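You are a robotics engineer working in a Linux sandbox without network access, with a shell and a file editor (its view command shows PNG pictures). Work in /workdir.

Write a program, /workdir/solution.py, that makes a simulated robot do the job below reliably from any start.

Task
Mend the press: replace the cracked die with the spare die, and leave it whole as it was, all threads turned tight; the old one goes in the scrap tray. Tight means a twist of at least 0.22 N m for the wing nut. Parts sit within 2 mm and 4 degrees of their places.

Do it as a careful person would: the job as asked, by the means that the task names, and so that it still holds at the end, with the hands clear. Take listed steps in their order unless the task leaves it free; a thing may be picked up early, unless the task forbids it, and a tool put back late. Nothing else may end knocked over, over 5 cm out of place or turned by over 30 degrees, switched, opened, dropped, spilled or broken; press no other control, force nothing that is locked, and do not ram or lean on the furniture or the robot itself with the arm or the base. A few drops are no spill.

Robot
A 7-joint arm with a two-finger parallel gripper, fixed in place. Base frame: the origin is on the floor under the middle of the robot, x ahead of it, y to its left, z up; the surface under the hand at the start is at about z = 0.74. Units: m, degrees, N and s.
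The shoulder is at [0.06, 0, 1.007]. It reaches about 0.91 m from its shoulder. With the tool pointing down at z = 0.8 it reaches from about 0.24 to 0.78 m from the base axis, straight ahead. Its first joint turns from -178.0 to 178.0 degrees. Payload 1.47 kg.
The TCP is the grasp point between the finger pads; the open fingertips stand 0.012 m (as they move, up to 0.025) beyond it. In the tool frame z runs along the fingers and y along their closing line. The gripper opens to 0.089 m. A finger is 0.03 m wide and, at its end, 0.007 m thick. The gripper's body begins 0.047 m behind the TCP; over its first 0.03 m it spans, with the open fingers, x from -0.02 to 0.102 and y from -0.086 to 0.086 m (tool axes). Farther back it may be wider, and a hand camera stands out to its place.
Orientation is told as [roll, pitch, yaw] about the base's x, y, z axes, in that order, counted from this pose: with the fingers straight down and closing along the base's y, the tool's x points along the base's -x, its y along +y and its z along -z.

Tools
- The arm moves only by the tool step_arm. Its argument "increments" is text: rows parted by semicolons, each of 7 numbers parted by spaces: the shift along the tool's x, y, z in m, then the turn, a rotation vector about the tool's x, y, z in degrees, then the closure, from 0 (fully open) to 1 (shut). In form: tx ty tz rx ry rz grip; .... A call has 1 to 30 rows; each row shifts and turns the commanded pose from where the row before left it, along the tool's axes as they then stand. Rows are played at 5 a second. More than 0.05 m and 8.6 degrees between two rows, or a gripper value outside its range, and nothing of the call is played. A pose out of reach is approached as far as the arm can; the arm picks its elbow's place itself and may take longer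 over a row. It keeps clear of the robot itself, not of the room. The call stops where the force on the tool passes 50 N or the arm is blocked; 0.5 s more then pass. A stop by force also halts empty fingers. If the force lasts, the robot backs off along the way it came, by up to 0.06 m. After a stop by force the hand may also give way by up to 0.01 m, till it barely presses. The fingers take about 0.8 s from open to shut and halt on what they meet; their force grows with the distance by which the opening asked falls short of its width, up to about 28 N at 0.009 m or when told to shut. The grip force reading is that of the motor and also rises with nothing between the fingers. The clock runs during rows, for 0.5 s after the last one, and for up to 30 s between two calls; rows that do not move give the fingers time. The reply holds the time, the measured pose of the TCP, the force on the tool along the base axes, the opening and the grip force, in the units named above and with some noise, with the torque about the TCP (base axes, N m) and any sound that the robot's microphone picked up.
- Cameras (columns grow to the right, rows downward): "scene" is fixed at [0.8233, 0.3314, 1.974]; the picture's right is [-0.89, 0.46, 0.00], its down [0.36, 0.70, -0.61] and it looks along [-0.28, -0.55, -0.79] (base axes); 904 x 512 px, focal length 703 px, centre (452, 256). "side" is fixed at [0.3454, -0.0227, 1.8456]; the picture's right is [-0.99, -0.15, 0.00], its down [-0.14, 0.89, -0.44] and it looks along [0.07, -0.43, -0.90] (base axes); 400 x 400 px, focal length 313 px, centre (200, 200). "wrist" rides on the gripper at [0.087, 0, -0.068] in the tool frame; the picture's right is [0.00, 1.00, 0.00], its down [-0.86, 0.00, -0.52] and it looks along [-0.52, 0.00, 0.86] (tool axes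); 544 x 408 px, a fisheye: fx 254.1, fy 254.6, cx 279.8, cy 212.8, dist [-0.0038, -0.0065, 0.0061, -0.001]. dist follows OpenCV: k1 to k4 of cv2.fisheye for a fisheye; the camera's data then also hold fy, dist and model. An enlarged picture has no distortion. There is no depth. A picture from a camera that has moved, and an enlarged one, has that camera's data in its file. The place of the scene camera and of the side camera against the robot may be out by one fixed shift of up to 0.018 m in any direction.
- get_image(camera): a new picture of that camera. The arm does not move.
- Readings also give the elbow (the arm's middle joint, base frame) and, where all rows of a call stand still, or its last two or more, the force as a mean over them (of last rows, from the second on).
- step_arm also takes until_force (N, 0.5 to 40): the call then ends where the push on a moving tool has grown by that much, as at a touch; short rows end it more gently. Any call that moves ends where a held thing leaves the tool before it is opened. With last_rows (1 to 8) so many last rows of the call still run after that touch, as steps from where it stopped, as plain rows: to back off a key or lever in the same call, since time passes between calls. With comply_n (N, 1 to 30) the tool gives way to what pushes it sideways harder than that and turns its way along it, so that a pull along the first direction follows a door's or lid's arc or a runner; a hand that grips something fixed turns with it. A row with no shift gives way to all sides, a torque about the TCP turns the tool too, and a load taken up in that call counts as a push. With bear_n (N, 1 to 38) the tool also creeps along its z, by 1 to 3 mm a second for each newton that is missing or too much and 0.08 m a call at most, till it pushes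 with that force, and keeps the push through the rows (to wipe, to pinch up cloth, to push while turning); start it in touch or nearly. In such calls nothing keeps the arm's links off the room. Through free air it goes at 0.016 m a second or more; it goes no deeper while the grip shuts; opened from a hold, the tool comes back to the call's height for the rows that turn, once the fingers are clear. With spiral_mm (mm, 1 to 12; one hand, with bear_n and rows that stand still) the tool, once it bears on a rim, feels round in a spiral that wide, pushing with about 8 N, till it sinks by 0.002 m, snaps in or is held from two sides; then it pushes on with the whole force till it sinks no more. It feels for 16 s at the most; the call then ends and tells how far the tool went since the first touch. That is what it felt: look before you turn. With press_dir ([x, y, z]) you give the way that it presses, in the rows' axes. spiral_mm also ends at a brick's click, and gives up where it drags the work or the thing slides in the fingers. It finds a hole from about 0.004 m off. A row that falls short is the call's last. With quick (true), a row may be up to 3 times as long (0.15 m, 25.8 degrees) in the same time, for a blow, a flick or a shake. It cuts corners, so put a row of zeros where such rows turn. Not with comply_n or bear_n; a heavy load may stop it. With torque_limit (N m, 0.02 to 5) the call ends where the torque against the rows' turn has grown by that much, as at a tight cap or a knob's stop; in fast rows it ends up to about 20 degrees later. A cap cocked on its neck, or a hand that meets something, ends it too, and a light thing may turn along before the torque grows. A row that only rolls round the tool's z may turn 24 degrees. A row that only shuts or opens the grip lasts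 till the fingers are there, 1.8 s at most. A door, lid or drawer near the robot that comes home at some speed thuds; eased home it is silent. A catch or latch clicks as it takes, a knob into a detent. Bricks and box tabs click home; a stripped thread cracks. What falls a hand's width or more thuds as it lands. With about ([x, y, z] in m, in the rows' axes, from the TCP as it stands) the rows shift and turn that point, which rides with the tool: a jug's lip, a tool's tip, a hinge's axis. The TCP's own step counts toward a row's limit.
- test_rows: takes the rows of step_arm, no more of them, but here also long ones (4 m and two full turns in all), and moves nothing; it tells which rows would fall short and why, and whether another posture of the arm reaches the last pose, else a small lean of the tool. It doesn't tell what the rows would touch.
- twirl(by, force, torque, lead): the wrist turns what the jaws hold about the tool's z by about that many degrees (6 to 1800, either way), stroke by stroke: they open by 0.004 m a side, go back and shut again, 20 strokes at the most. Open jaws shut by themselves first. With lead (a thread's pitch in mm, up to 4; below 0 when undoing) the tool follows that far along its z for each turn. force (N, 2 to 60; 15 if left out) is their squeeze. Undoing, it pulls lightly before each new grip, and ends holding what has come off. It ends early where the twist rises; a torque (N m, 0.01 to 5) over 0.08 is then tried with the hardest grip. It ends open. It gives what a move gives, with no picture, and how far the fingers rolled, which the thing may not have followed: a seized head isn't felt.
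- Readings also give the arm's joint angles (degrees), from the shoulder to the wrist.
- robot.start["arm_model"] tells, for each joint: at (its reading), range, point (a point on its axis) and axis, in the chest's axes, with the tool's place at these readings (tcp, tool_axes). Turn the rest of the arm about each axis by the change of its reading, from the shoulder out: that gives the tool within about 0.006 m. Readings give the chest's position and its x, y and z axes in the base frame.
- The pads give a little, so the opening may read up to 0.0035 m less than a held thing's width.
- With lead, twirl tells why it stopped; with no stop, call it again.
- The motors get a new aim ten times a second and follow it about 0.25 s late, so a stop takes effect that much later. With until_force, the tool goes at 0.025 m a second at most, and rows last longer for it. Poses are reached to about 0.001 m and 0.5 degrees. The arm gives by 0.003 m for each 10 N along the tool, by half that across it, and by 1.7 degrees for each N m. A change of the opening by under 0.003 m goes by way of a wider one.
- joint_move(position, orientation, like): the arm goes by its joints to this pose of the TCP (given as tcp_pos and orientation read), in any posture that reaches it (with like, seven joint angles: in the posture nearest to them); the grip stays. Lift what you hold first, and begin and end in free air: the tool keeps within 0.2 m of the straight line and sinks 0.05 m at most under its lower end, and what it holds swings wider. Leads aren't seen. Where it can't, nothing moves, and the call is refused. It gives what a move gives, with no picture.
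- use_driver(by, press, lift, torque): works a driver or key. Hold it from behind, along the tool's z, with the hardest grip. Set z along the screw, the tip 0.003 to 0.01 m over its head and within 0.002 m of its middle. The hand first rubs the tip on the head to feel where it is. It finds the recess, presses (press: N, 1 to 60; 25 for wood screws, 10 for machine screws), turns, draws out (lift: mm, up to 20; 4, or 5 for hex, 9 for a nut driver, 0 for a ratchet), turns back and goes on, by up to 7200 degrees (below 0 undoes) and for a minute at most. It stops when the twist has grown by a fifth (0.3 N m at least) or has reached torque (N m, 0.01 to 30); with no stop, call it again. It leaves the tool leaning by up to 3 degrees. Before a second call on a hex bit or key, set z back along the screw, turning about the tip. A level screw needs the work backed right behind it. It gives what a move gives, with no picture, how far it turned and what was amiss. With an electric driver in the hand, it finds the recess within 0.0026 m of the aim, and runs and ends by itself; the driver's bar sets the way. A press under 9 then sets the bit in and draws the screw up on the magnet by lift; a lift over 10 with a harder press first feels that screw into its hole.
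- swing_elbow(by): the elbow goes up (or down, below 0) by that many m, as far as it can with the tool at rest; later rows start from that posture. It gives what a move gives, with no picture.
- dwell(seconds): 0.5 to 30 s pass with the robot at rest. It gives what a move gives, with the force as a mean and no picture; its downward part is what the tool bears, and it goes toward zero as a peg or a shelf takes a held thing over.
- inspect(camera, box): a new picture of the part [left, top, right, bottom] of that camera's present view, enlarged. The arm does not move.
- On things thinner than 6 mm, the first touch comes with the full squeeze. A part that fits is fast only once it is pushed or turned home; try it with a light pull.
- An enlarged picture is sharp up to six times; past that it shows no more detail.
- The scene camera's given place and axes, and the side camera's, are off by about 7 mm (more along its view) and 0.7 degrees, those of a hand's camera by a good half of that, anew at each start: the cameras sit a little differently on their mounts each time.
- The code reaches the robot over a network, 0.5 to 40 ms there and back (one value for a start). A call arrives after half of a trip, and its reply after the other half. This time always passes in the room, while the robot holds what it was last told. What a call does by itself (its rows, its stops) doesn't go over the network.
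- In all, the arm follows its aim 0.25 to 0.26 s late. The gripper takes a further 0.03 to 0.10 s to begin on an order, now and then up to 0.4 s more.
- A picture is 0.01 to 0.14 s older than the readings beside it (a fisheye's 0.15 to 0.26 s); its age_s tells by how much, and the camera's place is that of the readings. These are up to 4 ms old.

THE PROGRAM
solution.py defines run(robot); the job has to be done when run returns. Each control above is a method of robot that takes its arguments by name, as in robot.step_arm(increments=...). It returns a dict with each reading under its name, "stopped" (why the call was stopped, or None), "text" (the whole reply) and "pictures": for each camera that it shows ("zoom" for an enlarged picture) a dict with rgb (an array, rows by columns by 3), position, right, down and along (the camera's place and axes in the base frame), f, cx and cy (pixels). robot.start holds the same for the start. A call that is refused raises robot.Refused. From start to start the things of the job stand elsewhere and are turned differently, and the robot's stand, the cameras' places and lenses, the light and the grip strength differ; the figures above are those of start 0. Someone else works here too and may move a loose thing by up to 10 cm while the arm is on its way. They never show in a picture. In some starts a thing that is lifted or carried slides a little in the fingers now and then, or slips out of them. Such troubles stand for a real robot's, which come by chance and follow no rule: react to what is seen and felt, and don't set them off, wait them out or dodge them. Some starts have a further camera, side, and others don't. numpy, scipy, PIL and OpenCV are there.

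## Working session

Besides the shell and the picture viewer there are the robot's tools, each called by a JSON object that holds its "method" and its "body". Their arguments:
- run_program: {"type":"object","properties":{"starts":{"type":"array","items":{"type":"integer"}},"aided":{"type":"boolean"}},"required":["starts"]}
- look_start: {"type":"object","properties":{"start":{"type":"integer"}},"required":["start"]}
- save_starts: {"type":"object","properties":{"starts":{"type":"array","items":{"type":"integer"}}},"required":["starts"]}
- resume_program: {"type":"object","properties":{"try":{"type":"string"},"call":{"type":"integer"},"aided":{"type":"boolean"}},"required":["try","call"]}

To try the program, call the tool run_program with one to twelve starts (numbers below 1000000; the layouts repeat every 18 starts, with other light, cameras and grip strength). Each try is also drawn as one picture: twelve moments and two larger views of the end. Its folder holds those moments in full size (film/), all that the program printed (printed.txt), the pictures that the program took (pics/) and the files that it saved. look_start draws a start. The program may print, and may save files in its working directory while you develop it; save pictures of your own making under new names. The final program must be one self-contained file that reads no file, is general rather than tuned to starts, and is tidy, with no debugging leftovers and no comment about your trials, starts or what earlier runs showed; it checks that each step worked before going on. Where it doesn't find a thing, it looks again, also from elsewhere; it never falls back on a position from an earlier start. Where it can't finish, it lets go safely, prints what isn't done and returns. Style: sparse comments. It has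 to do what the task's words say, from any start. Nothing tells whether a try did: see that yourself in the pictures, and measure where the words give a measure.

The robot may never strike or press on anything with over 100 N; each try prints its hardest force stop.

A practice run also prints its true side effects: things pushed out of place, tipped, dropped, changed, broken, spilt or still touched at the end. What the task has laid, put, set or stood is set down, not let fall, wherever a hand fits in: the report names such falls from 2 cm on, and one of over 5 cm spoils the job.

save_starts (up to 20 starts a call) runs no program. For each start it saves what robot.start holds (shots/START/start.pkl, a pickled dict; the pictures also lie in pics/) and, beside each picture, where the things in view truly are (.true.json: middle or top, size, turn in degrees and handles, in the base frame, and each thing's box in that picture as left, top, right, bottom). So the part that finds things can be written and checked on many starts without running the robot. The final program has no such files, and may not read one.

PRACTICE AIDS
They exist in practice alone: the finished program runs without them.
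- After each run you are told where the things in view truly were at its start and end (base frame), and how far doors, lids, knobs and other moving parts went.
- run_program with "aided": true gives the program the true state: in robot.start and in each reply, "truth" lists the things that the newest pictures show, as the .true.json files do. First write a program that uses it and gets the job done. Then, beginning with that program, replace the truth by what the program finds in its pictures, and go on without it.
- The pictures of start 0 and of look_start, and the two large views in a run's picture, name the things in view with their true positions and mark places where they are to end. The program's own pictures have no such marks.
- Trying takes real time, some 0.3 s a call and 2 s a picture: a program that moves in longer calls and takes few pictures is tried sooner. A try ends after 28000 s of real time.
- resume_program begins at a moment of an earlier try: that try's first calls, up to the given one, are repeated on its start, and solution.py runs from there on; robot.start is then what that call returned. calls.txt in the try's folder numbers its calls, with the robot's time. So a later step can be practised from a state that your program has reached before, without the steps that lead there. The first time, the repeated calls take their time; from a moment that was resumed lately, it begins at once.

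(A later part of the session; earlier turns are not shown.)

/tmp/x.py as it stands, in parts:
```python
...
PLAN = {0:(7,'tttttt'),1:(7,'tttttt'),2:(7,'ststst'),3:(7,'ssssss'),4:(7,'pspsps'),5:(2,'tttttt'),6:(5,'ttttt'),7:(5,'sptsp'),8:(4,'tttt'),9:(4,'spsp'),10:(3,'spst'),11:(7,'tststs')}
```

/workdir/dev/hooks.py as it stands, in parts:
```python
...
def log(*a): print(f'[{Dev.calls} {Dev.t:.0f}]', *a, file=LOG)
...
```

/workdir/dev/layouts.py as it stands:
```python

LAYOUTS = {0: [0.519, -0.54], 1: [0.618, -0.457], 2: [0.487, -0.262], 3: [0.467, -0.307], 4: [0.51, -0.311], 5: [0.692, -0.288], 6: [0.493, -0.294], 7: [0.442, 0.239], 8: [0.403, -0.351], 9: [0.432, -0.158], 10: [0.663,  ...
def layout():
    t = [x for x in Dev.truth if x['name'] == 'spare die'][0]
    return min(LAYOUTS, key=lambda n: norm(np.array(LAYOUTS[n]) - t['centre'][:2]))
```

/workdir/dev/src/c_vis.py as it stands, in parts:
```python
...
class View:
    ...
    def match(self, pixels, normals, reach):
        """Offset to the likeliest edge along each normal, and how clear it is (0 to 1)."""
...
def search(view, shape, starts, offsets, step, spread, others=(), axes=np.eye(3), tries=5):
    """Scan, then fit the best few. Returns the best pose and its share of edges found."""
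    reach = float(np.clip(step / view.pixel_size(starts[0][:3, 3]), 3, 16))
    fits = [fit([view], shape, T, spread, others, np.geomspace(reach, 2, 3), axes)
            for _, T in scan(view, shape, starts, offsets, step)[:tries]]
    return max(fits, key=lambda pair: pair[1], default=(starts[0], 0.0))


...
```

```bash
cd /workdir
cat > dev/dr.sh <<'EOF'
#!/bin/bash
# dr.sh run : one line per drop
python3 - "$1" <<'PY'
import re,sys
out=[]
for l in open(f'/workdir/runs/{sys.argv[1]}/log.txt'):
    m=re.match(r'\[(\d+) \d+\] (\S+) (.*)',l)
    if not m: continue
    c,k,r=m.groups()
    if k=='DROP': out.append(f'\n  @{c} {r[0]}:')
    elif k=='recognise' and out: out.append('r'+re.search(r'\] ([\d.]+) tilt',r).group(1))
    elif k=='find' and out:
        p=re.search(r'\[(.*?)\]',r).group(1).split(); e=re.search(r'err \[(.*?)\].*truetilt (\S+)',r); t=re.search(r'tilt (\S+)',r).group(1)
        out.append(f"F(z{float(p[2])-740:.0f} t{float(t):.0f}" + (f"/{e.group(2)} e{sum(float(x)**2 for x in e.group(1).split())**.5:.1f})" if e else ')'))
    elif k=='choose' and out:
        g=re.search(r"'lean', (\d+).*, (\d+)\) \(",r); out.append('none' if not g else f'g{g.group(1)}>{g.group(2)}')
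    elif k=='TROUBLE' and out and 'dev drop' not in r: out.append(f'T@{c}['+' '.join(r.split('<')[1].split()[-2:])+']')
print(sys.argv[1],' '.join(out))
PY
EOF
chmod +x dev/dr.sh; for s in 126 127 128 129 130 131 132 133 134 135 136 137; do dev/dr.sh 027_start$s | cut -c1-330; done
```

```text
027_start126 
  @208 t: r0.66 F(z9 t91/90 e0.9) g50>91 g49>8 g0>0 
  @264 t: r0.64 F(z11 t0/0 e0.8) g0>0 
  @302 t: r0.69 F(z9 t91/90 e0.6) g20>91 g19>8 g0>0 T@359[move play] r0.64 F(z11 t0/0 e0.7) g0>0 T@390[move play] r0.62 F(z11 t0/0 e0.7)
027_start127 
  @108 t: r0.7 F(z9 t90/90 e1.0) g40>90 g41>8 g0>0 
  @167 t: r0.71 F(z9 t89/90 e0.3) g40>89 g42>8 g0>0 
  @225 t: r0.69 F(z8 t123/124 e0.6) g60>123 g60>24 g0>0 
  @283 t: r0.67 F(z8 t123/124 e0.7) g60>123 g60>24 g0>0 
  @340 t: r0.69 F(z8 t123/124 e0.4) g40>123 g39>16 g0>0 T@400[jump move] g36>0
027_start128 
  @112 s: r0.23 r0.29 r0.26 r0.28 r0.37 r0.67 F(z9 t90/90 e0.4) g40>90 g39>8 g0>0 
  @232 t: r0.67 F(z8 t122/124 e0.3) g60>122 g62>24 g0>0 
  @287 s: r0.75 F(z188 t0/0 e1.4) g0>0 g1>0 g0>0 T@330[move play] r0.64 F(z11 t0/0 e0.5) g0>0 
  @363 s: r0.69 F(z20 t0/0 e1.5) g20>0 g22>0 g0>0 
  @418 t: r0.68 F(z8 t123/124 e1.0) g40>123 g39>16
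027_start129 
  @112 s: r0.69 F(z9 t90/90 e0.5) g50>90 g50>8 g0>0 T@166[confirm lose] r0.66 F(z11 t0/0 e0.3) g0>0 
  @198 s: r0.66 F(z8 t123/124 e0.7) g30>123 g31>24 g0>0 T@254[travel move] g0>0 g0>0 
  @275 s: r0.66 F(z11 t0/0 e0.3) g0>0 
  @309 s: r0.63 F(z8 t121/124 e0.6) g60>121 g62>24 g0>0 
  @364 s: r0.65 F(z189 t0/0 e0.5) g0>0 g1>0
027_start130 
  @127 s: r0.71 F(z188 t0/0 e1.1) g10>0 g9>0 g0>0 
  @171 p: r0.7 F(z9 t90/90 e0.5) g40>90 g39>8 g0>0 
  @227 s: r0.7 F(z9 t90/90 e0.8) g40>90 g39>8 g0>0 
  @282 p: r0.25 T@311[jump move] T@328[jump move] r0.25 T@354[jump move] r0.3 T@380[jump move] T@397[jump move] r0.31 T@423[jump move] r0.23 T@449[jump move] r0.22 T@475[jump move] r0.2 T@501[jump move] T@518[jump move] r0.24 r0.24 T@553[jump move] r0.26 T@579[jump move] r0.25 r0.25 T@614[jump move] T@631[jump move] r0.22 T@657[
027_start131 
  @54 t: r0.84 F(z11 t0/0 e0.2) g0>0 
  @90 t: r0.84 F(z11 t0/0 e1.0) g0>0 
  @126 t: r0.85 F(z11 t0/0 e0.7) g0>0 
  @162 t: r0.82 F(z11 t0/0 e0.5) g0>0 
  @198 t: r0.62 F(z11 t0/180 e0.5) g0>0 
  @235 t: r0.62 F(z11 t0/180 e0.5)
027_start132 
  @202 t: r0.61 F(z38 t66/66 e1.0) g30>66 g29>0 g0>0 
  @257 t: r0.79 F(z49 t0/0 e0.6) g0>0 
  @295 t: r0.59 F(z38 t66/66 e1.0) g30>66 g29>0 g0>0 
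  @351 t: r0.59 F(z42 t134/134 e0.6) none T@376[grip lose] r0.52 F(z42 t134/134 e0.7) none T@397[grip lose] r0.55 F(z42 t134/134 e0.7) none T@418[grip lose] r0.56 F(z42 t134/134 e0.6) none T@439[grip lose] r0.53 F(z42 t134/134 e0.7) none T@460[grip lose] r0.55 F(z42 t134/134 e0.7) none T@481[grip lose] r0.52 F(z42 t134/134 e0.7)
027_start133 
  @204 s: r0.58 F(z40 t135/136 e1.0) g70>135 g72>16 g0>0 
  @266 p: r0.78 F(z49 t0/0 e0.7) g0>0 
  @301 t: r0.62 F(z38 t67/66 e0.8) g30>67 g29>0 g0>0 
  @356 s: r0.2 r0.17 r0.25 r0.22 r0.21 r0.28 r0.22 r0.61 F(z38 t66/66 e1.1) g22>66 g21>16 T@486[confirm lose] r0.75 F(z49 t0/0 e0.9) g0>0 
  @518 p: r0.57 F(z38 t66/66 e1.0) g13>66 g12>0
027_start134 
  @221 t: r0.73 F(z27 t91/91 e0.9) g40>91 g40>0 g0>0 
  @280 t: r0.21 r0.06 r0.19 r0.22 r0.23 r0.19 T@375[jump move] r0.21 r0.05 r0.21 r0.25 r0.22 r0.26 T@466[jump move] r0.22 r0.06 r0.19 r0.19 r0.23 r0.25 T@557[jump move] r0.21 T@583[jump move] r0.22 r0.06 r0.16 r0.08 r0.26 r0.19 T@674[jump move]
027_start135 
  @229 s: r0.2 r0.19 r0.22 r0.11 r0 r0.18 T@318[close_views view_from] r0.18 r0.25 r0.15 r0.15 r0.23 r0 T@403[close_views view_from] r0.16 r0.2 r0.2 r0 T@470[close_views view_from] r0.2 r0.15 r0.31 r0.2 r0.15 r0.15 T@555[close_views view_from] r0.21 r0.16 r0.27 r0.13 r0 T@631[close_views view_from] r0.22 r0.3 r0.16 r0.16 r0 T@70
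027_start136 
  @245 s: r0.86 F(z83 t0/0 e0.4) g20>0 g20>0 g0>0 
  @301 p: r0.6 F(z11 t0/180 e0.1) g10>0 
  @336 s: r0.27 r0.23 r0.16 r0.27 r0.29 T@416[close_views view_from] r0.27 r0.28 r0.15 r0.25 r0.26 T@492[close_views view_from] r0.27 r0.27 r0.15 r0.33 r0.23 T@568[close_views view_from] r0.27 r0.32 r0.36 r0.3 r0.22 T@644[close_views view_from] r0.27 r0.16 r0.28 r0.31 T@711[close_views view_from]
027_start137 
  @108 t: r0.7 F(z8 t125/124 e0.3) g60>125 g58>24 g0>0 T@162[move play] r0.74 F(z8 t92/90 e0.9) g30>92 g27>8 g0>0 T@216[move play] r0.64 F(z11 t0/0 e0.3) g0>0 
  @249 s: r0.67 F(z20 t0/0 e1.6) g20>0 g21>0 g0>0 
  @304 t: r0.69 F(z8 t92/90 e1.0) g20>92 g17>8 g0>0 
  @362 s: r0.66 F(z13 t18/18 e0.5) g20>18 g20>0
```

```bash
cd /workdir/dev; ls; wc -l src/*
```

```text
aided.py
aided2.py
build.py
dims.py
dr.sh
env.py
hooks.py
layouts.py
lg.sh
lib0.py
models_p.py
mont.py
pp.sh
src
sub.py
t1.py
t2.py
t3.py
t4.py
t5.py
t6.py
t7.py
tools.py
x_drop.py
  187 src/a_geom.py
   60 src/b_hand.py
   61 src/b_parts.py
  187 src/c_vis.py
  149 src/d_arm.py
  339 src/e_cell.py
  447 src/f_job.py
 1430 total
```

```bash
cd /workdir/dev; cat src/a_geom.py src/b_parts.py src/b_hand.py
```

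```text
"""Replace the cracked die of a pasta press with the spare one."""
from collections import Counter
from functools import cached_property, lru_cache
from itertools import product

import cv2
import numpy as np
from scipy.spatial.transform import Rotation

MM = 0.001
X, Y, Z = np.eye(3)
DOWN = np.diag([-1.0, 1.0, -1.0])


# ---------------------------------------------------------------- geometry

def pose(p=(0, 0, 0), R=np.eye(3)):
    T = np.eye(4)
    T[:3, :3], T[:3, 3] = R, p
    return T


def spin(rotvec):
    return Rotation.from_rotvec(rotvec, degrees=True).as_matrix()


def rotvec(R):
    return Rotation.from_matrix(R).as_rotvec(degrees=True)


def apply(T, points):
    return points @ T[:3, :3].T + T[:3, 3]


def inv(T):
    return np.linalg.inv(T)


def norm(v):
    return np.linalg.norm(v, axis=-1)


def unit(v):
    return v / np.maximum(norm(v), 1e-12)[..., None]


def wrap(angle, period=360):
    return (angle + period / 2) % period - period / 2


def heading(v):
    return np.degrees(np.arctan2(v[1], v[0]))


def angle(a, b):
    return np.degrees(np.arctan2(norm(np.cross(a, b)), a @ b))


def shifted(T, by):
    return pose(T[:3, 3] + by, T[:3, :3])


def placed(p, R, point):
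    """The pose with rotation R that brings a point of the body to p."""
    return pose(p - R @ point, R)


def level(v):
    return v * [1, 1, 0]


def upright(T, height=None):
    return pose([*T[:2, 3], T[2, 3] if height is None else height], spin(heading(T[:3, 0]) * Z))


def grid(reach, step):
    """Level offsets that fill a square."""
    ticks = np.arange(-round(reach / step), round(reach / step) + 1) * step
    return np.stack(np.meshgrid(ticks, ticks, [0.0]), -1).reshape(-1, 3)


class Shape:
    """Convex solids, given in mm, with the edges that a camera can see on them."""
    SIDES = 16

    def __init__(self, spacing=2.0):
        self.spacing = spacing
        self.points, self.tangents, self.skin = np.zeros((3, 0, 3))
        self.cones, self.hulls = [], np.zeros((0, self.SIDES + 2, 4))

    def _edge(self, points, tangents):
        self.points = np.vstack([self.points, points * MM])
        self.tangents = np.vstack([self.tangents, np.broadcast_to(tangents, points.shape)])

    def _hull(self, normals, anchors):
        normals = unit(np.array(normals, float))
        planes = np.c_[normals, np.sum(normals * anchors, 1) * MM]
        self.hulls = np.vstack([self.hulls, np.resize(planes, (1, self.SIDES + 2, 4))])

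    def _cover(self, a, b):
        self.skin = np.vstack([self.skin, np.linspace(a, b, 2 + int(norm(b - a).max() / 12)).reshape(-1, 3) * MM])

    def _steps(self, length, least=1):
        count = max(least, round(length / self.spacing))
        return (np.arange(count)[:, None] + 0.5) / count

    def line(self, a, b, trim=0.0):
        a, b = np.array(a, float), np.array(b, float)
        along, length = unit(b - a), norm(b - a) - 2 * trim
        if length > 0:
            self._edge(a + along * (trim + length * self._steps(length)), along)
        return self

    def circle(self, centre, radius, R=np.eye(3)):
        turn = 2 * np.pi * self._steps(2 * np.pi * radius, 8)
        cos, sin = np.cos(turn), np.sin(turn)
        self._edge(centre + radius * (cos * R[:, 0] + sin * R[:, 1]), cos * R[:, 1] - sin * R[:, 0])
        return self

    def prism(self, outline, low, high, R=np.eye(3), trim=0.0, edges=3):
        """A counter-clockwise outline, drawn out along the third axis of R; edges=2 rounds its corners."""
        foot, top = (np.c_[outline, np.full(len(outline), h)] @ R.T for h in (low, high))
        sides = np.cross(np.roll(foot, -1, 0) - foot, R[:, 2])
        self._hull([*sides, -R[:, 2], R[:, 2]], [*foot, foot[0], top[0]])
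        for i in range(len(foot)):
            for k, (a, b) in enumerate(((foot[i - 1], foot[i]), (top[i - 1], top[i]), (foot[i], top[i]))):
                self._cover(a, b)
                if k < edges:
                    self.line(a, b, trim)
        return self

    def box(self, xs, ys, zs, **options):
        return self.prism([(xs[0], ys[0]), (xs[1], ys[0]), (xs[1], ys[1]), (xs[0], ys[1])], *zs, **options)

    def lathe(self, profile, rims=(), at=(0, 0, 0), R=np.eye(3)):
        """A turned body of (radius, height) pairs; rims lists the pairs that are sharp."""
        axis, turn = R[:, 2], 2 * np.pi * np.arange(self.SIDES)[:, None] / self.SIDES
        out = np.cos(turn) * R[:, 0] + np.sin(turn) * R[:, 1]
        for (r0, h0), (r1, h1) in zip(profile, profile[1:]):
            if h1 > h0:
                a, b = at + h0 * axis, at + h1 * axis
                self._hull([*(out * (h1 - h0) + axis * (r0 - r1)), -axis, axis], [*(a + 0.98 * r0 * out), a, b])
                self._cover(a + r0 * out, b + r1 * out)
                if h1 - h0 > 2.5:
                    self.cones.append((a * MM, b * MM, r0 * MM, r1 * MM, self._steps(h1 - h0, 2)))
        for i in rims:
            self.circle(at + profile[i][1] * axis, profile[i][0], R)
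        return self

    def add(self, other, T):
        self._edge(apply(T, other.points) / MM, other.tangents @ T[:3, :3].T)
        self.skin = np.vstack([self.skin, apply(T, other.skin)])
        self.cones += [(apply(T, a), apply(T, b), *rest) for a, b, *rest in other.cones]
        normals = other.hulls[..., :3] @ T[:3, :3].T
        self.hulls = np.vstack([self.hulls, np.dstack([normals, other.hulls[..., 3] + normals @ T[:3, 3]])])
        return self

    def distance(self, points):
        """About how far each point lies outside the solids."""
        return np.min([(points @ planes[:, :3].T - planes[:, 3]).max(1) for planes in self.hulls], 0)

    def hides(self, points, eye):
        hidden = np.zeros(len(points), bool)
        for planes in self.hulls:
            depth = planes[:, 3] - 0.15 * MM - points @ planes[:, :3].T
            rate = (eye - points) @ planes[:, :3].T + 1e-12
            enter = np.where(rate < 0, depth / rate, 0).max(1)
            hidden |= np.maximum(enter, 0) < np.where(rate > 0, depth / rate, 1).min(1)
        return hidden

    def edges(self, eye):
        """Points and tangents of the edges and outlines that are seen from eye."""
        points, tangents = [self.points], [self.tangents]
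        for a, b, r0, r1, steps in self.cones:
            axis = unit(b - a)
            height = (eye - a) @ axis
            out = eye - a - height * axis
            cos = (r0 + (r1 - r0) * height / norm(b - a)) / max(norm(out), 1e-9)
            for side in (-1, 1) if abs(cos) < 0.9 else ():
                ray = cos * unit(out) + side * np.sqrt(1 - cos ** 2) * np.cross(axis, unit(out))
                run = b - a + (r1 - r0) * ray
                points.append(a + r0 * ray + steps * run)
                tangents.append(np.tile(unit(run), (len(steps), 1)))
        points, tangents = np.vstack(points), np.vstack(tangents)
        seen = ~self.hides(points, eye)
        return points[seen], tangents[seen]

# ------------------------------------------------------------------- parts

STUD_X, SHELF_Z, BARREL_Z, BRIDGE_Z, NUT_Z, STUD_Z = 60, 72, 78, 166, 178, 191
PRESS_TOP, PITCH, THREAD_START = 243.9 * MM, 1.25 * MM, 7.5 * MM
PAD = 15  # half the width of a finger


def stand_shape():
    shape = Shape(4).box((-95.2, 95.2), (-60.2, 60.2), (0, 7), trim=5)
    shape.box((-78, 78), (-34, 34), (60, SHELF_Z), trim=1)
    shape.add(Shape(2).circle(SHELF_Z * Z, 17.45), pose())
    for x in (-STUD_X, STUD_X):
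        shape.lathe([(3.95, SHELF_Z), (3.95, NUT_Z)], at=x * X)
        shape.add(Shape(1).lathe([(3.95, NUT_Z), (3.95, STUD_Z - 3), (3, STUD_Z - 1.8), (2.9, STUD_Z)], [3], at=x * X), pose())
    return shape


def die_shape():
    shape = Shape(1.5).lathe([(17, -8), (17, 0), (23, 0), (23, 13), (21.85, 14)], [0, 2, 4])
    for radius, count in ((0, 1), (6.5, 6), (13, 12)):
        for k in range(count):
            shape.circle(spin(360 / count * k * Z) @ X * radius + 14 * Z, 1.37)
    return shape


def barrel_shape():
    profile = [(27, 0), (27, 11.3), (24, 14), (24, 80), (25.55, 80), (25.55, 88)]
    return Shape(2).lathe(profile, [0, 1, 2, 5]).circle(88 * Z, 21)


def bridge_shape():
    shape = Shape(2).box((-75, 75), (-14.95, 14.95), (0, 12), trim=1)
    shape.lathe([(20.3, -18), (20.3, -8), (5.85, -8), (5.85, 0)], [0, 1])
    shape.lathe([(13.85, 12), (13.85, 24.5), (12.3, 26), (5.85, 26), (5.85, 61), (8.8, 61), (8.8, 77.5), (7.3, 79)], [0])
    handle = [(3.95, 9), (3.95, 20), (6.85, 20), (8.85, 44), (7.85, 55), (6.3, 56)]
    for side in (-1, 1):
        shape.add(Shape(1).circle(side * STUD_X * X + 12 * Z, 4.5), pose())
        shape.lathe(handle, [2], at=70.2 * Z, R=spin(90 * side * X))
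    return shape


def nut_shape():
    shape = Shape(1).lathe([(8.85, 0), (7.4, 11.1)], [0, 1]).circle(11.1 * Z, 4.3)
    wing = [(6.5, 2.6), (18, 8.1), (19.1, 10), (19.5, 18.7), (18.6, 20.8), (16.7, 21.7), (12.3, 21.3), (10.6, 20), (6.5, 11)]
    for side in (np.eye(3), spin(180 * Z)):
        shape.prism(wing, -1.95, 1.95, side @ spin(90 * X), edges=2)
        for corner in ((16.2, 0, 10.4), (16.5, 0, 18.7)):
            shape.add(Shape(0.5).lathe([(3, -1.5), (3, 1.5)], at=side @ corner, R=spin(90 * X)), pose())
    return shape


def tray_shape():
    shape = Shape(4)
    for k in range(4):
        side = spin(90 * k * Z)
        shape.box((-60, 60), (57, 60), (0, 29), R=side, edges=0)
        for y, z in ((60, 29), (57, 29), (60, 1), (56.7, 4)):
            shape.line(side @ [-50, y, z], side @ [50, y, z])
    return shape


def tip_length(opening):
    """How far the fingertips stand beyond the TCP."""
    return np.interp(opening / MM, [15, 27, 44, 62, 75, 89], [24.4, 24.6, 23.5, 20.7, 17.2, 12]) * MM


@lru_cache(maxsize=None)
def hand_shape(opening_mm, whole=False):
    gap, tip, half = opening_mm / 2, tip_length(opening_mm * MM) / MM, PAD + (0.2 if whole else 1.5)
    shape = Shape().box((-30, 30), (-53, 53), (-100, -47), edges=0)
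    for side in (np.eye(3), spin(180 * Z)):
        shape.box((-half, half), (gap, gap + 7.5), (tip - 50, tip), R=side, edges=0)
        shape.box((-16.5, 16.5), (gap, gap + 15), (tip - 50, tip - 15), R=side, edges=0)
        knuckle = [(gap, -82), (gap + 45, -82), (gap + 45, tip - 60), (gap + 20, tip - 35), (gap, tip - 35)]
        shape.prism(knuckle, -17, 17, side @ np.array([Y, Z, X]).T, edges=0)
    if whole:
        shape.box((0, 112), (-16, 16), (-130, -62), edges=0).box((-57, 0), (-20, 20), (-150, -82), edges=0)
        shape.lathe([(50, -260), (42, -150), (38, -65)])
    return shape


class Part:
    """A thing of the job. Its origin lies on its axis, foot above its lowest point; it is yellowish from tan upward.

    holds lists (height of the contact, closing axis or None if it is round, width, depths of the fingertips).
    entry is how far it sinks into the press on the way to its seat. All are given in mm.
    """

    def __init__(self, name, shape, symmetry, holds=(), seat=(0, 0, 0), entry=0, tan=-np.inf):
        self.name, self.shape, self.symmetry, self.holds = name, shape, symmetry, holds
        self.seat, self.entry = pose(np.array(seat) * MM), entry * MM
        self.tan = shape.skin[shape.skin[:, 2] >= tan * MM]
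        low, high = shape.skin.min(0), shape.skin.max(0)
        self.foot, self.middle = -low[2], (low + high) / 2
        self.radius = norm(shape.skin - self.middle).max()
        self.pose = self.seat

    def centre(self, T=None):
        return apply(self.pose if T is None else T, self.middle)

    def skin(self, T=None):
        return apply(self.pose if T is None else T, self.shape.skin)

    def resting(self, p, R):
        """The pose with rotation R that has the part's middle over p and its lowest point level with p."""
        T = placed(p, R, self.middle)
        return shifted(T, (p[2] - self.skin(T)[:, 2].min()) * Z)

    def turns(self, T):
        """The poses in which the part looks just as in T."""
        return [T @ pose(R=spin(a * Z)) for a in np.arange(0, 360, self.symmetry or 15)]

    def like(self, T):
        """Of the poses that look like T, the one that is turned least from the last known."""
        return min(self.turns(T), key=lambda turned: norm(rotvec(turned[:3, :3].T @ self.pose[:3, :3])))

    def attitudes(self, tilts, step):
        for tilt in tilts:
            ways = np.linspace(0, 360, max(1, round(360 * np.sin(np.radians(tilt)) / step)), endpoint=False)
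            for way, yaw in product(ways, np.arange(0, self.symmetry or 1, step)):
                yield spin(tilt * spin(way * Z) @ X) @ spin(yaw * Z)
```

```bash
cd /workdir/dev; cat src/c_vis.py
```

```text
# ------------------------------------------------------------------ vision

class View:
    """A picture with its lens and its place; a wrist picture also knows the hand."""

    def __init__(self, picture, tool=None, opening=None):
        self.lens, self.rgb, self.tool, self.opening = picture, np.asarray(picture["rgb"]), tool, opening
        axes = np.array([picture[k] for k in ("right", "down", "along")]).T
        self.camera = pose(picture["position"], Rotation.from_matrix(axes).as_matrix())
        self.maps = {}

    @cached_property
    def slopes(self):
        tone = cv2.GaussianBlur(np.sqrt(self.rgb.astype(np.float32) + 8), (0, 0), 0.9)
        return [cv2.Sobel(tone, cv2.CV_32F, i, 1 - i, scale=1 / 8) for i in (1, 0)]

    @cached_property
    def tint(self):
        """Hue, saturation and brightness on scales that suit wood."""
        tone = np.log(cv2.GaussianBlur(self.rgb.astype(np.float32), (0, 0), 1.5) + 10)
        return tone @ np.float32([[1, -2, 1], [1, 0, -1], [0, 1, 0]]).T

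    @property
    def eye(self):
        return self.camera[:3, 3]

    @property
    def size(self):
        return np.array(self.rgb.shape[1::-1])

    def project(self, points, camera=None):
        lens = self.lens
        q = apply(inv(self.camera if camera is None else camera), points)
        scale = 1 / np.maximum(q[..., 2], 1e-4)
        if lens.get("model") == "fisheye":
            off = np.maximum(norm(q[..., :2]), 1e-9)
            ray = np.arctan2(off, q[..., 2])
            scale = ray * np.polyval([*lens["dist"][::-1], 1], ray ** 2) / off
        return q[..., :2] * scale[..., None] * [lens["f"], lens.get("fy", lens["f"])] + [lens["cx"], lens["cy"]]

    def pixels(self, points):
        return np.clip(np.rint(self.project(points)), 0, self.size - 1).astype(int)

    def tint_at(self, points):
        pixels = self.pixels(points)
        return self.tint[pixels[..., 1], pixels[..., 0]]

    def pixel_size(self, point):
        across = unit(np.cross(point - self.eye, self.camera[:3, 1]))
        return MM / norm(self.project(point + across * MM) - self.project(point))

    def covered(self, points, others=()):
        """Which points are out of the picture, or behind the fingers or other (shape, pose) pairs."""
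        pixels = self.project(points)
        hidden = np.any((pixels < 3) | (pixels > self.size - 4), -1) | (unit(points - self.eye) @ self.camera[:3, 2] < 0.52)
        hand = [] if self.tool is None else [(hand_shape(round(self.opening / MM) * (self.opening > 0.008)), self.tool)]
        for shape, T in [*others, *hand]:
            hidden |= shape.hides(apply(inv(T), points), apply(inv(T), self.eye))
        return hidden

    def outlines(self, clouds):
        """A mask of the pixels within the outlines of some clouds of points."""
        mask = np.zeros(self.rgb.shape[:2], np.uint8)
        for points in filter(len, clouds):
            cv2.fillConvexPoly(mask, cv2.convexHull(np.int32(self.pixels(points))), 1)
        return cv2.dilate(mask, np.ones((5, 5))) > 0

    def edges(self, shape, T, others=()):
        points, tangents = shape.edges(apply(inv(T), self.eye))
        seen = ~self.covered(apply(T, points), others)
        seen &= norm(np.cross(tangents @ T[:3, :3].T, unit(apply(T, points) - self.eye))) > 0.25
        return points[seen], tangents[seen]

    def trace(self, points, tangents, T):
        """Pixels and unit normals of edge points."""
        pixels = self.project(apply(T, points))
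        along = unit(self.project(apply(T, points + tangents * 0.2 * MM)) - pixels)
        return pixels, along[:, ::-1] * [1, -1]

    def match(self, pixels, normals, reach):
        """Offset to the likeliest edge along each normal, and how clear it is (0 to 1)."""
        steps = np.arange(-reach - 1, reach + 1.1, 0.5)
        along = normals[:, ::-1] * [-1, 1]
        spots = (pixels[:, None] + steps[:, None] * normals[:, None]).astype(np.float32)
        gx, gy = (np.mean([cv2.remap(g, spots + np.float32(k * along[:, None]), None, cv2.INTER_LINEAR)
                           for k in (-1.5, 0, 1.5)], 0) for g in self.slopes)
        across, lengthwise = (norm(gx * v[:, :1, None] + gy * v[:, 1:, None]) for v in (normals, along))
        before, here, after = across[:, :-2], across[:, 1:-1], across[:, 2:]
        strength = np.maximum(here - 1.5 * lengthwise[:, 1:-1], 0) * (here >= before) * (here > after)
        clear = strength ** 2 / (strength ** 2 + 0.2 ** 2)
        best = np.arange(len(pixels)), np.argmax(strength ** 0.5 * np.exp(-(steps[1:-1] / reach) ** 2), 1)
        bend = np.minimum(before[best] - 2 * here[best] + after[best], -1e-6)
        return steps[1:-1][best[1]] + np.clip(0.25 * (before[best] - after[best]) / bend, -0.3, 0.3), clear[best]

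    def edge_maps(self, slack):
        """For eight directions, how near each pixel is to an edge that faces that way."""
        if slack not in self.maps:
            (gx, gy), maps = self.slopes, []
            disc = cv2.getStructuringElement(cv2.MORPH_ELLIPSE, (2 * slack - 1, 2 * slack - 1))
            for turn in np.arange(8) * np.pi / 8:
                cos, sin = np.float32([np.cos(turn), np.sin(turn)])
                strength = np.maximum(norm(gx * cos + gy * sin) - 1.5 * norm(gy * cos - gx * sin), 0) ** 2
                maps.append(cv2.GaussianBlur(cv2.dilate(strength / (strength + 0.4 ** 2), disc), (0, 0), slack / 2))
            self.maps[slack] = np.array(maps)
        return self.maps[slack]


def scan(view, shape, starts, offsets, step):
    """Slide each start pose over the offsets. Returns (score, pose) for each start, the best first."""
    maps = view.edge_maps(int(np.clip(round(0.5 * step / view.pixel_size(starts[0][:3, 3])), 1, 12)))
    found = []
    for T in starts:
        points, tangents = view.edges(shape, T)
        if len(points) >= 30:
            some = np.linspace(0, len(points) - 1, min(len(points), 150)).astype(int)
            normals = view.trace(points[some], tangents[some], T)[1]
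            ways = np.rint(heading(normals.T) / 22.5).astype(int) % 8
            pixels = view.pixels(apply(T, points[some]) + offsets[:, None])
            scores = maps[ways, pixels[..., 1], pixels[..., 0]].sum(1) / (len(some) + 15)
            found.append((scores.max(), shifted(T, offsets[scores.argmax()])))
    return sorted(found, key=lambda pair: -pair[0])


def search(view, shape, starts, offsets, step, spread, others=(), axes=np.eye(3), tries=5):
    """Scan, then fit the best few. Returns the best pose and its share of edges found."""
    reach = float(np.clip(step / view.pixel_size(starts[0][:3, 3]), 3, 16))
    fits = [fit([view], shape, T, spread, others, np.geomspace(reach, 2, 3), axes)
            for _, T in scan(view, shape, starts, offsets, step)[:tries]]
    return max(fits, key=lambda pair: pair[1], default=(starts[0], 0.0))


def locate(views, shape, starts, offsets, step, spread, others, tries):
    """Scan in the first view, find the distance in the others, and fit in all. Returns (pose, score) pairs."""
    main, reach = views[0], float(np.clip(step / views[0].pixel_size(starts[0][:3, 3]), 4, 20))
    fits = [fit([main], shape, T, spread, others, np.geomspace(reach, 3, 3))
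            for _, T in scan(main, shape, starts, offsets, step)[:tries]]
    found = []
    for T, _ in sorted(fits, key=lambda pair: -pair[1])[:tries // 8 + 1]:
        depths = np.arange(-12, 13)[:, None] * step / 2 * unit(T[:3, 3] - main.eye) * (spread[2] > 1)
        for view in views[1:]:
            found += [fit(views, shape, moved, spread, others, (12, 8, 5, 3, 2)) for _, moved in scan(view, shape, [T], depths, step / 2)]
    return found


def nudged(T, change, axes):
    """T moved by six numbers: a shift in mm and a turn in degrees, along the given axes."""
    return pose(T[:3, 3] + axes @ change[:3] * MM, spin(axes @ change[3:]) @ T[:3, :3])


def fit(views, shape, start, spread, others=(), reaches=(8, 5, 3, 2), axes=np.eye(3), mount_spread=None):
    """Pull a shape onto the edges in the views. Returns its pose and the share of edges found.

    spread tells how far the pose may stray; with mount_spread the camera's mount is fitted too.
    """
    prior = np.maximum([*spread, *([] if mount_spread is None else mount_spread)], 1e-4)
    change, cameras = np.zeros(len(prior)), [view.camera for view in views]

    def camera(i, c):
        return cameras[i] if mount_spread is None else cameras[i] @ nudged(pose(), c[6:], np.eye(3))

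    for reach in reaches:
        samples = [view.edges(shape, nudged(start, change[:6], axes), others) for view in views]
        used = [i for i, (points, _) in enumerate(samples) if len(points)]
        if sum(len(points) for points, _ in samples) < 25:
            return start, 0.0
        for _ in range(3):
            rates, offsets, clear, ways = [], [], [], []
            for i in used:
                pixels, normals = views[i].trace(*samples[i], nudged(start, change[:6], axes))
                found = views[i].match(pixels, normals, reach)
                moved = [views[i].project(apply(nudged(start, c[:6], axes), samples[i][0]), camera(i, c))
                         for c in change + 0.01 * np.eye(len(change))]
                rates.append(np.sum((np.array(moved) - pixels) * normals, -1).T / 0.01)
                offsets.append(found[0])
                clear.append(found[1])
                ways.extend(np.rint(heading(normals.T) / 45).astype(int) % 4)
            rates, offsets, clear = np.vstack(rates), np.concatenate(offsets), np.concatenate(clear)
            step = np.zeros(len(change))
            for scale in (1.0, 0.6, 0.35, 0.35):
                weighted = rates.T * clear / (1 + ((offsets - rates @ step) / (scale * reach)) ** 2) ** 2 / 4
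                step = np.linalg.solve(weighted @ rates + np.diag(prior ** -2), weighted @ offsets - change / prior ** 2)
            change = change + step
            for i, view in enumerate(views):
                view.camera = camera(i, change)
    found, weights = clear * np.exp(-((offsets - rates @ step) / 1.8) ** 2), (np.bincount(ways)[ways] + 5) ** -0.7
    return nudged(start, change[:6], axes), float(weights @ found / (weights.sum() + 0.3))
```

```bash
cd /workdir/dev; cat src/d_arm.py
```

```text
# --------------------------------------------------------------------- arm

class Trouble(Exception):
    """A step did not work out."""


class Arm:
    FULL_OPENING = 0.0889
    GRAIN = np.repeat([0.0001, 0.01], 3)  # the arm rounds each row to this

    def __init__(self, robot):
        self.robot, self.model = robot, robot.start["arm_model"]
        self.chest = np.array(robot.start["chest position"])
        self.shoulder = self.chest + self.model["point"][1]
        self.read(robot.start)
        self.aim = self.held_at = self.tool
        self.hold = None  # the opening while the fingers hold something
        self.set_fingers(self.opening)
        self.wide = View(robot.start["pictures"]["wrist"], self.tool, self.opening)
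        self.mount = self.nominal_mount = inv(self.tool) @ self.wide.camera

    def read(self, reply):
        self.reply, self.opening = reply, reply["opening"]
        self.tool = pose(reply["tcp_pos"], Rotation.from_euler("xyz", reply["orientation"], degrees=True).as_matrix() @ DOWN)

    def check_hold(self):
        if self.hold and self.opening < max(self.hold - 5 * MM, 1.5 * MM):
            raise Trouble("the part has slipped")
        self.held_at = self.tool

    def joints(self, goal):
        """Joint angles for a tool pose, with the elbow on top, or None if it is out of reach."""
        model, way = self.model, heading(goal[:3, 3] - self.shoulder)
        q = np.array([way, 10, 0, 100, 0, 80, wrap(way - heading(goal[:3, 0]))])
        for _ in range(25):
            link, axes, points = pose(self.chest), [], []
            for axis, point, turn in zip(np.array(model["axis"]), np.array(model["point"]), q - model["at"]):
                axes.append(link[:3, :3] @ axis)
                points.append(apply(link, point))
                link = link @ placed(point, spin(axis * turn), point)
            tool = link @ pose(model["tcp"], np.array(model["tool_axes"]).T)
            error = np.r_[goal[:3, 3] - tool[:3, 3], 0.3 * np.radians(rotvec(goal[:3, :3] @ tool[:3, :3].T))]
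            if norm(error) < 0.5 * MM:
                q[6] = wrap(q[6])
                low, high = np.array(model["range"]).T
                return q if np.all((q > low + 6) & (q < high - 6)) and q[3] > 40 else None
            rates = np.c_[np.cross(axes, tool[:3, 3] - np.array(points)), 0.3 * np.array(axes)].T * [1, 1, 0, 1, 1, 1, 1]
            q = q + np.clip(np.degrees(rates.T @ np.linalg.solve(rates @ rates.T + 1e-4 * np.eye(6), error)), -25, 25)
        return None

    def above(self, T, height):
        """T raised to a height, and drawn toward the shoulder as far as the reach demands."""
        T = shifted(T, max(height - T[2, 3], 0) * Z)
        for back in np.arange(0, 0.3, 0.01):
            goal = shifted(T, back * unit(level(self.shoulder - T[:3, 3])))
            if self.joints(goal) is not None:
                return goal
        return None

    def row(self, shift=(0, 0, 0), turn=(0, 0, 0)):
        return [*shift, *turn, self.closure]

    def play(self, rows, **options):
        """Play rows. Returns True if a touch or twist that was asked for ended them."""
        for first in range(0, len(rows), 30):
            batch, start = np.array(rows[first:first + 30]), self.aim
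            batch[:, :6] = np.diff(np.rint(batch[:, :6].cumsum(0) / self.GRAIN), axis=0, prepend=0) * self.GRAIN
            text = "; ".join(" ".join(f"{value:.4f}" for value in row) for row in batch)
            self.read(self.robot.step_arm(increments=text, **options))
            for row in batch:
                self.aim = self.aim @ pose(row[:3], spin(row[3:6]))
            stopped = self.reply["stopped"]
            if stopped and "until_force" in options:
                way = unit(self.aim[:3, 3] - start[:3, 3])
                self.aim = shifted(self.aim, way * (way @ (self.tool[:3, 3] - self.aim[:3, 3])))
            elif stopped:
                self.aim = self.tool
            if stopped and (not options or "left" in stopped):
                self.aim = self.tool
                raise Trouble(stopped)
            self.check_hold()
            if stopped:
                return True
        return False

    def line(self, goal, step=0.03):
        shift, R = goal[:3, 3] - self.aim[:3, 3], self.aim[:3, :3]
        turn = rotvec(R.T @ goal[:3, :3])
        count = int(max(norm(shift) / step, norm(turn) / 8)) + 1
        return [self.row((R @ spin(turn * i / count)).T @ shift / count, turn / count) for i in range(count)]

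    def move(self, goal, step=0.03, rest=0):
        self.play(self.line(goal, step) + [self.row()] * rest)
        if norm(self.tool[:3, 3] - goal[:3, 3]) > 0.01 or norm(rotvec(self.tool[:3, :3].T @ goal[:3, :3])) > 4:
            self.aim = self.tool
            raise Trouble("the arm fell short of its aim")

    def feel(self, goal, force, step=0.002):
        """Move until the push has grown by force. Returns True on a touch."""
        return self.play(self.line(goal, step), until_force=force)

    def settle(self, goal, within=0.4 * MM):
        """Creep up on a pose by the readings, since a single move misses it by a little."""
        for _ in range(3):
            shift, turn = goal[:3, 3] - self.tool[:3, 3], rotvec(goal[:3, :3] @ self.tool[:3, :3].T)
            if norm(shift * [1, 1, 0.4]) < within and norm(turn) < within / MM:
                break
            self.move(pose(self.aim[:3, 3] + 0.5 * shift, spin(0.5 * turn) @ self.aim[:3, :3]), rest=1)

    def jump(self, goal):
        """Go through free air by the joints, which keeps the elbow on top."""
        orientation = Rotation.from_matrix(goal[:3, :3] @ DOWN).as_euler("xyz", degrees=True)
        try:
            self.read(self.robot.joint_move(position=goal[:3, 3].tolist(), orientation=orientation.tolist(),
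                                            like=self.joints(goal).tolist()))
        except self.robot.Refused:
            return self.move(goal)
        self.aim = self.tool if self.reply["stopped"] else goal
        if self.reply["stopped"]:
            raise Trouble(self.reply["stopped"])
        self.check_hold()

    def set_fingers(self, opening):
        self.closure = float(np.clip(1 - opening / self.FULL_OPENING, 0, 1))

    def fingers(self, opening):
        self.set_fingers(opening)
        self.play([self.row()] * 2)

    def rest(self, seconds=0.5):
        self.read(self.robot.dwell(seconds=seconds))

    def look(self, points=None):
        """A wrist picture; with points, enlarged so that they fill it."""
        if points is None:
            picture = self.robot.get_image(camera="wrist")["pictures"]["wrist"]
        else:
            size = self.wide.size
            pixels = np.clip(self.wide.project(points, self.tool @ self.mount), 0, size)
            half = np.clip(np.ptp(pixels, axis=0).max() / 2 + 4, 85, size.min() / 2 - 1)
            middle = np.clip((pixels.min(0) + pixels.max(0)) / 2, half, size - half)
            box = [int(value) for value in (*(middle - half), *(middle + half))]
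            picture = self.robot.inspect(camera="wrist", box=box)["pictures"]["zoom"]
        view = View(picture, opening=self.opening)
        view.tool = pose(self.tool[:3, 3], view.camera[:3, :3] @ self.nominal_mount[:3, :3].T)
        view.camera = view.tool @ self.mount
        return view
```

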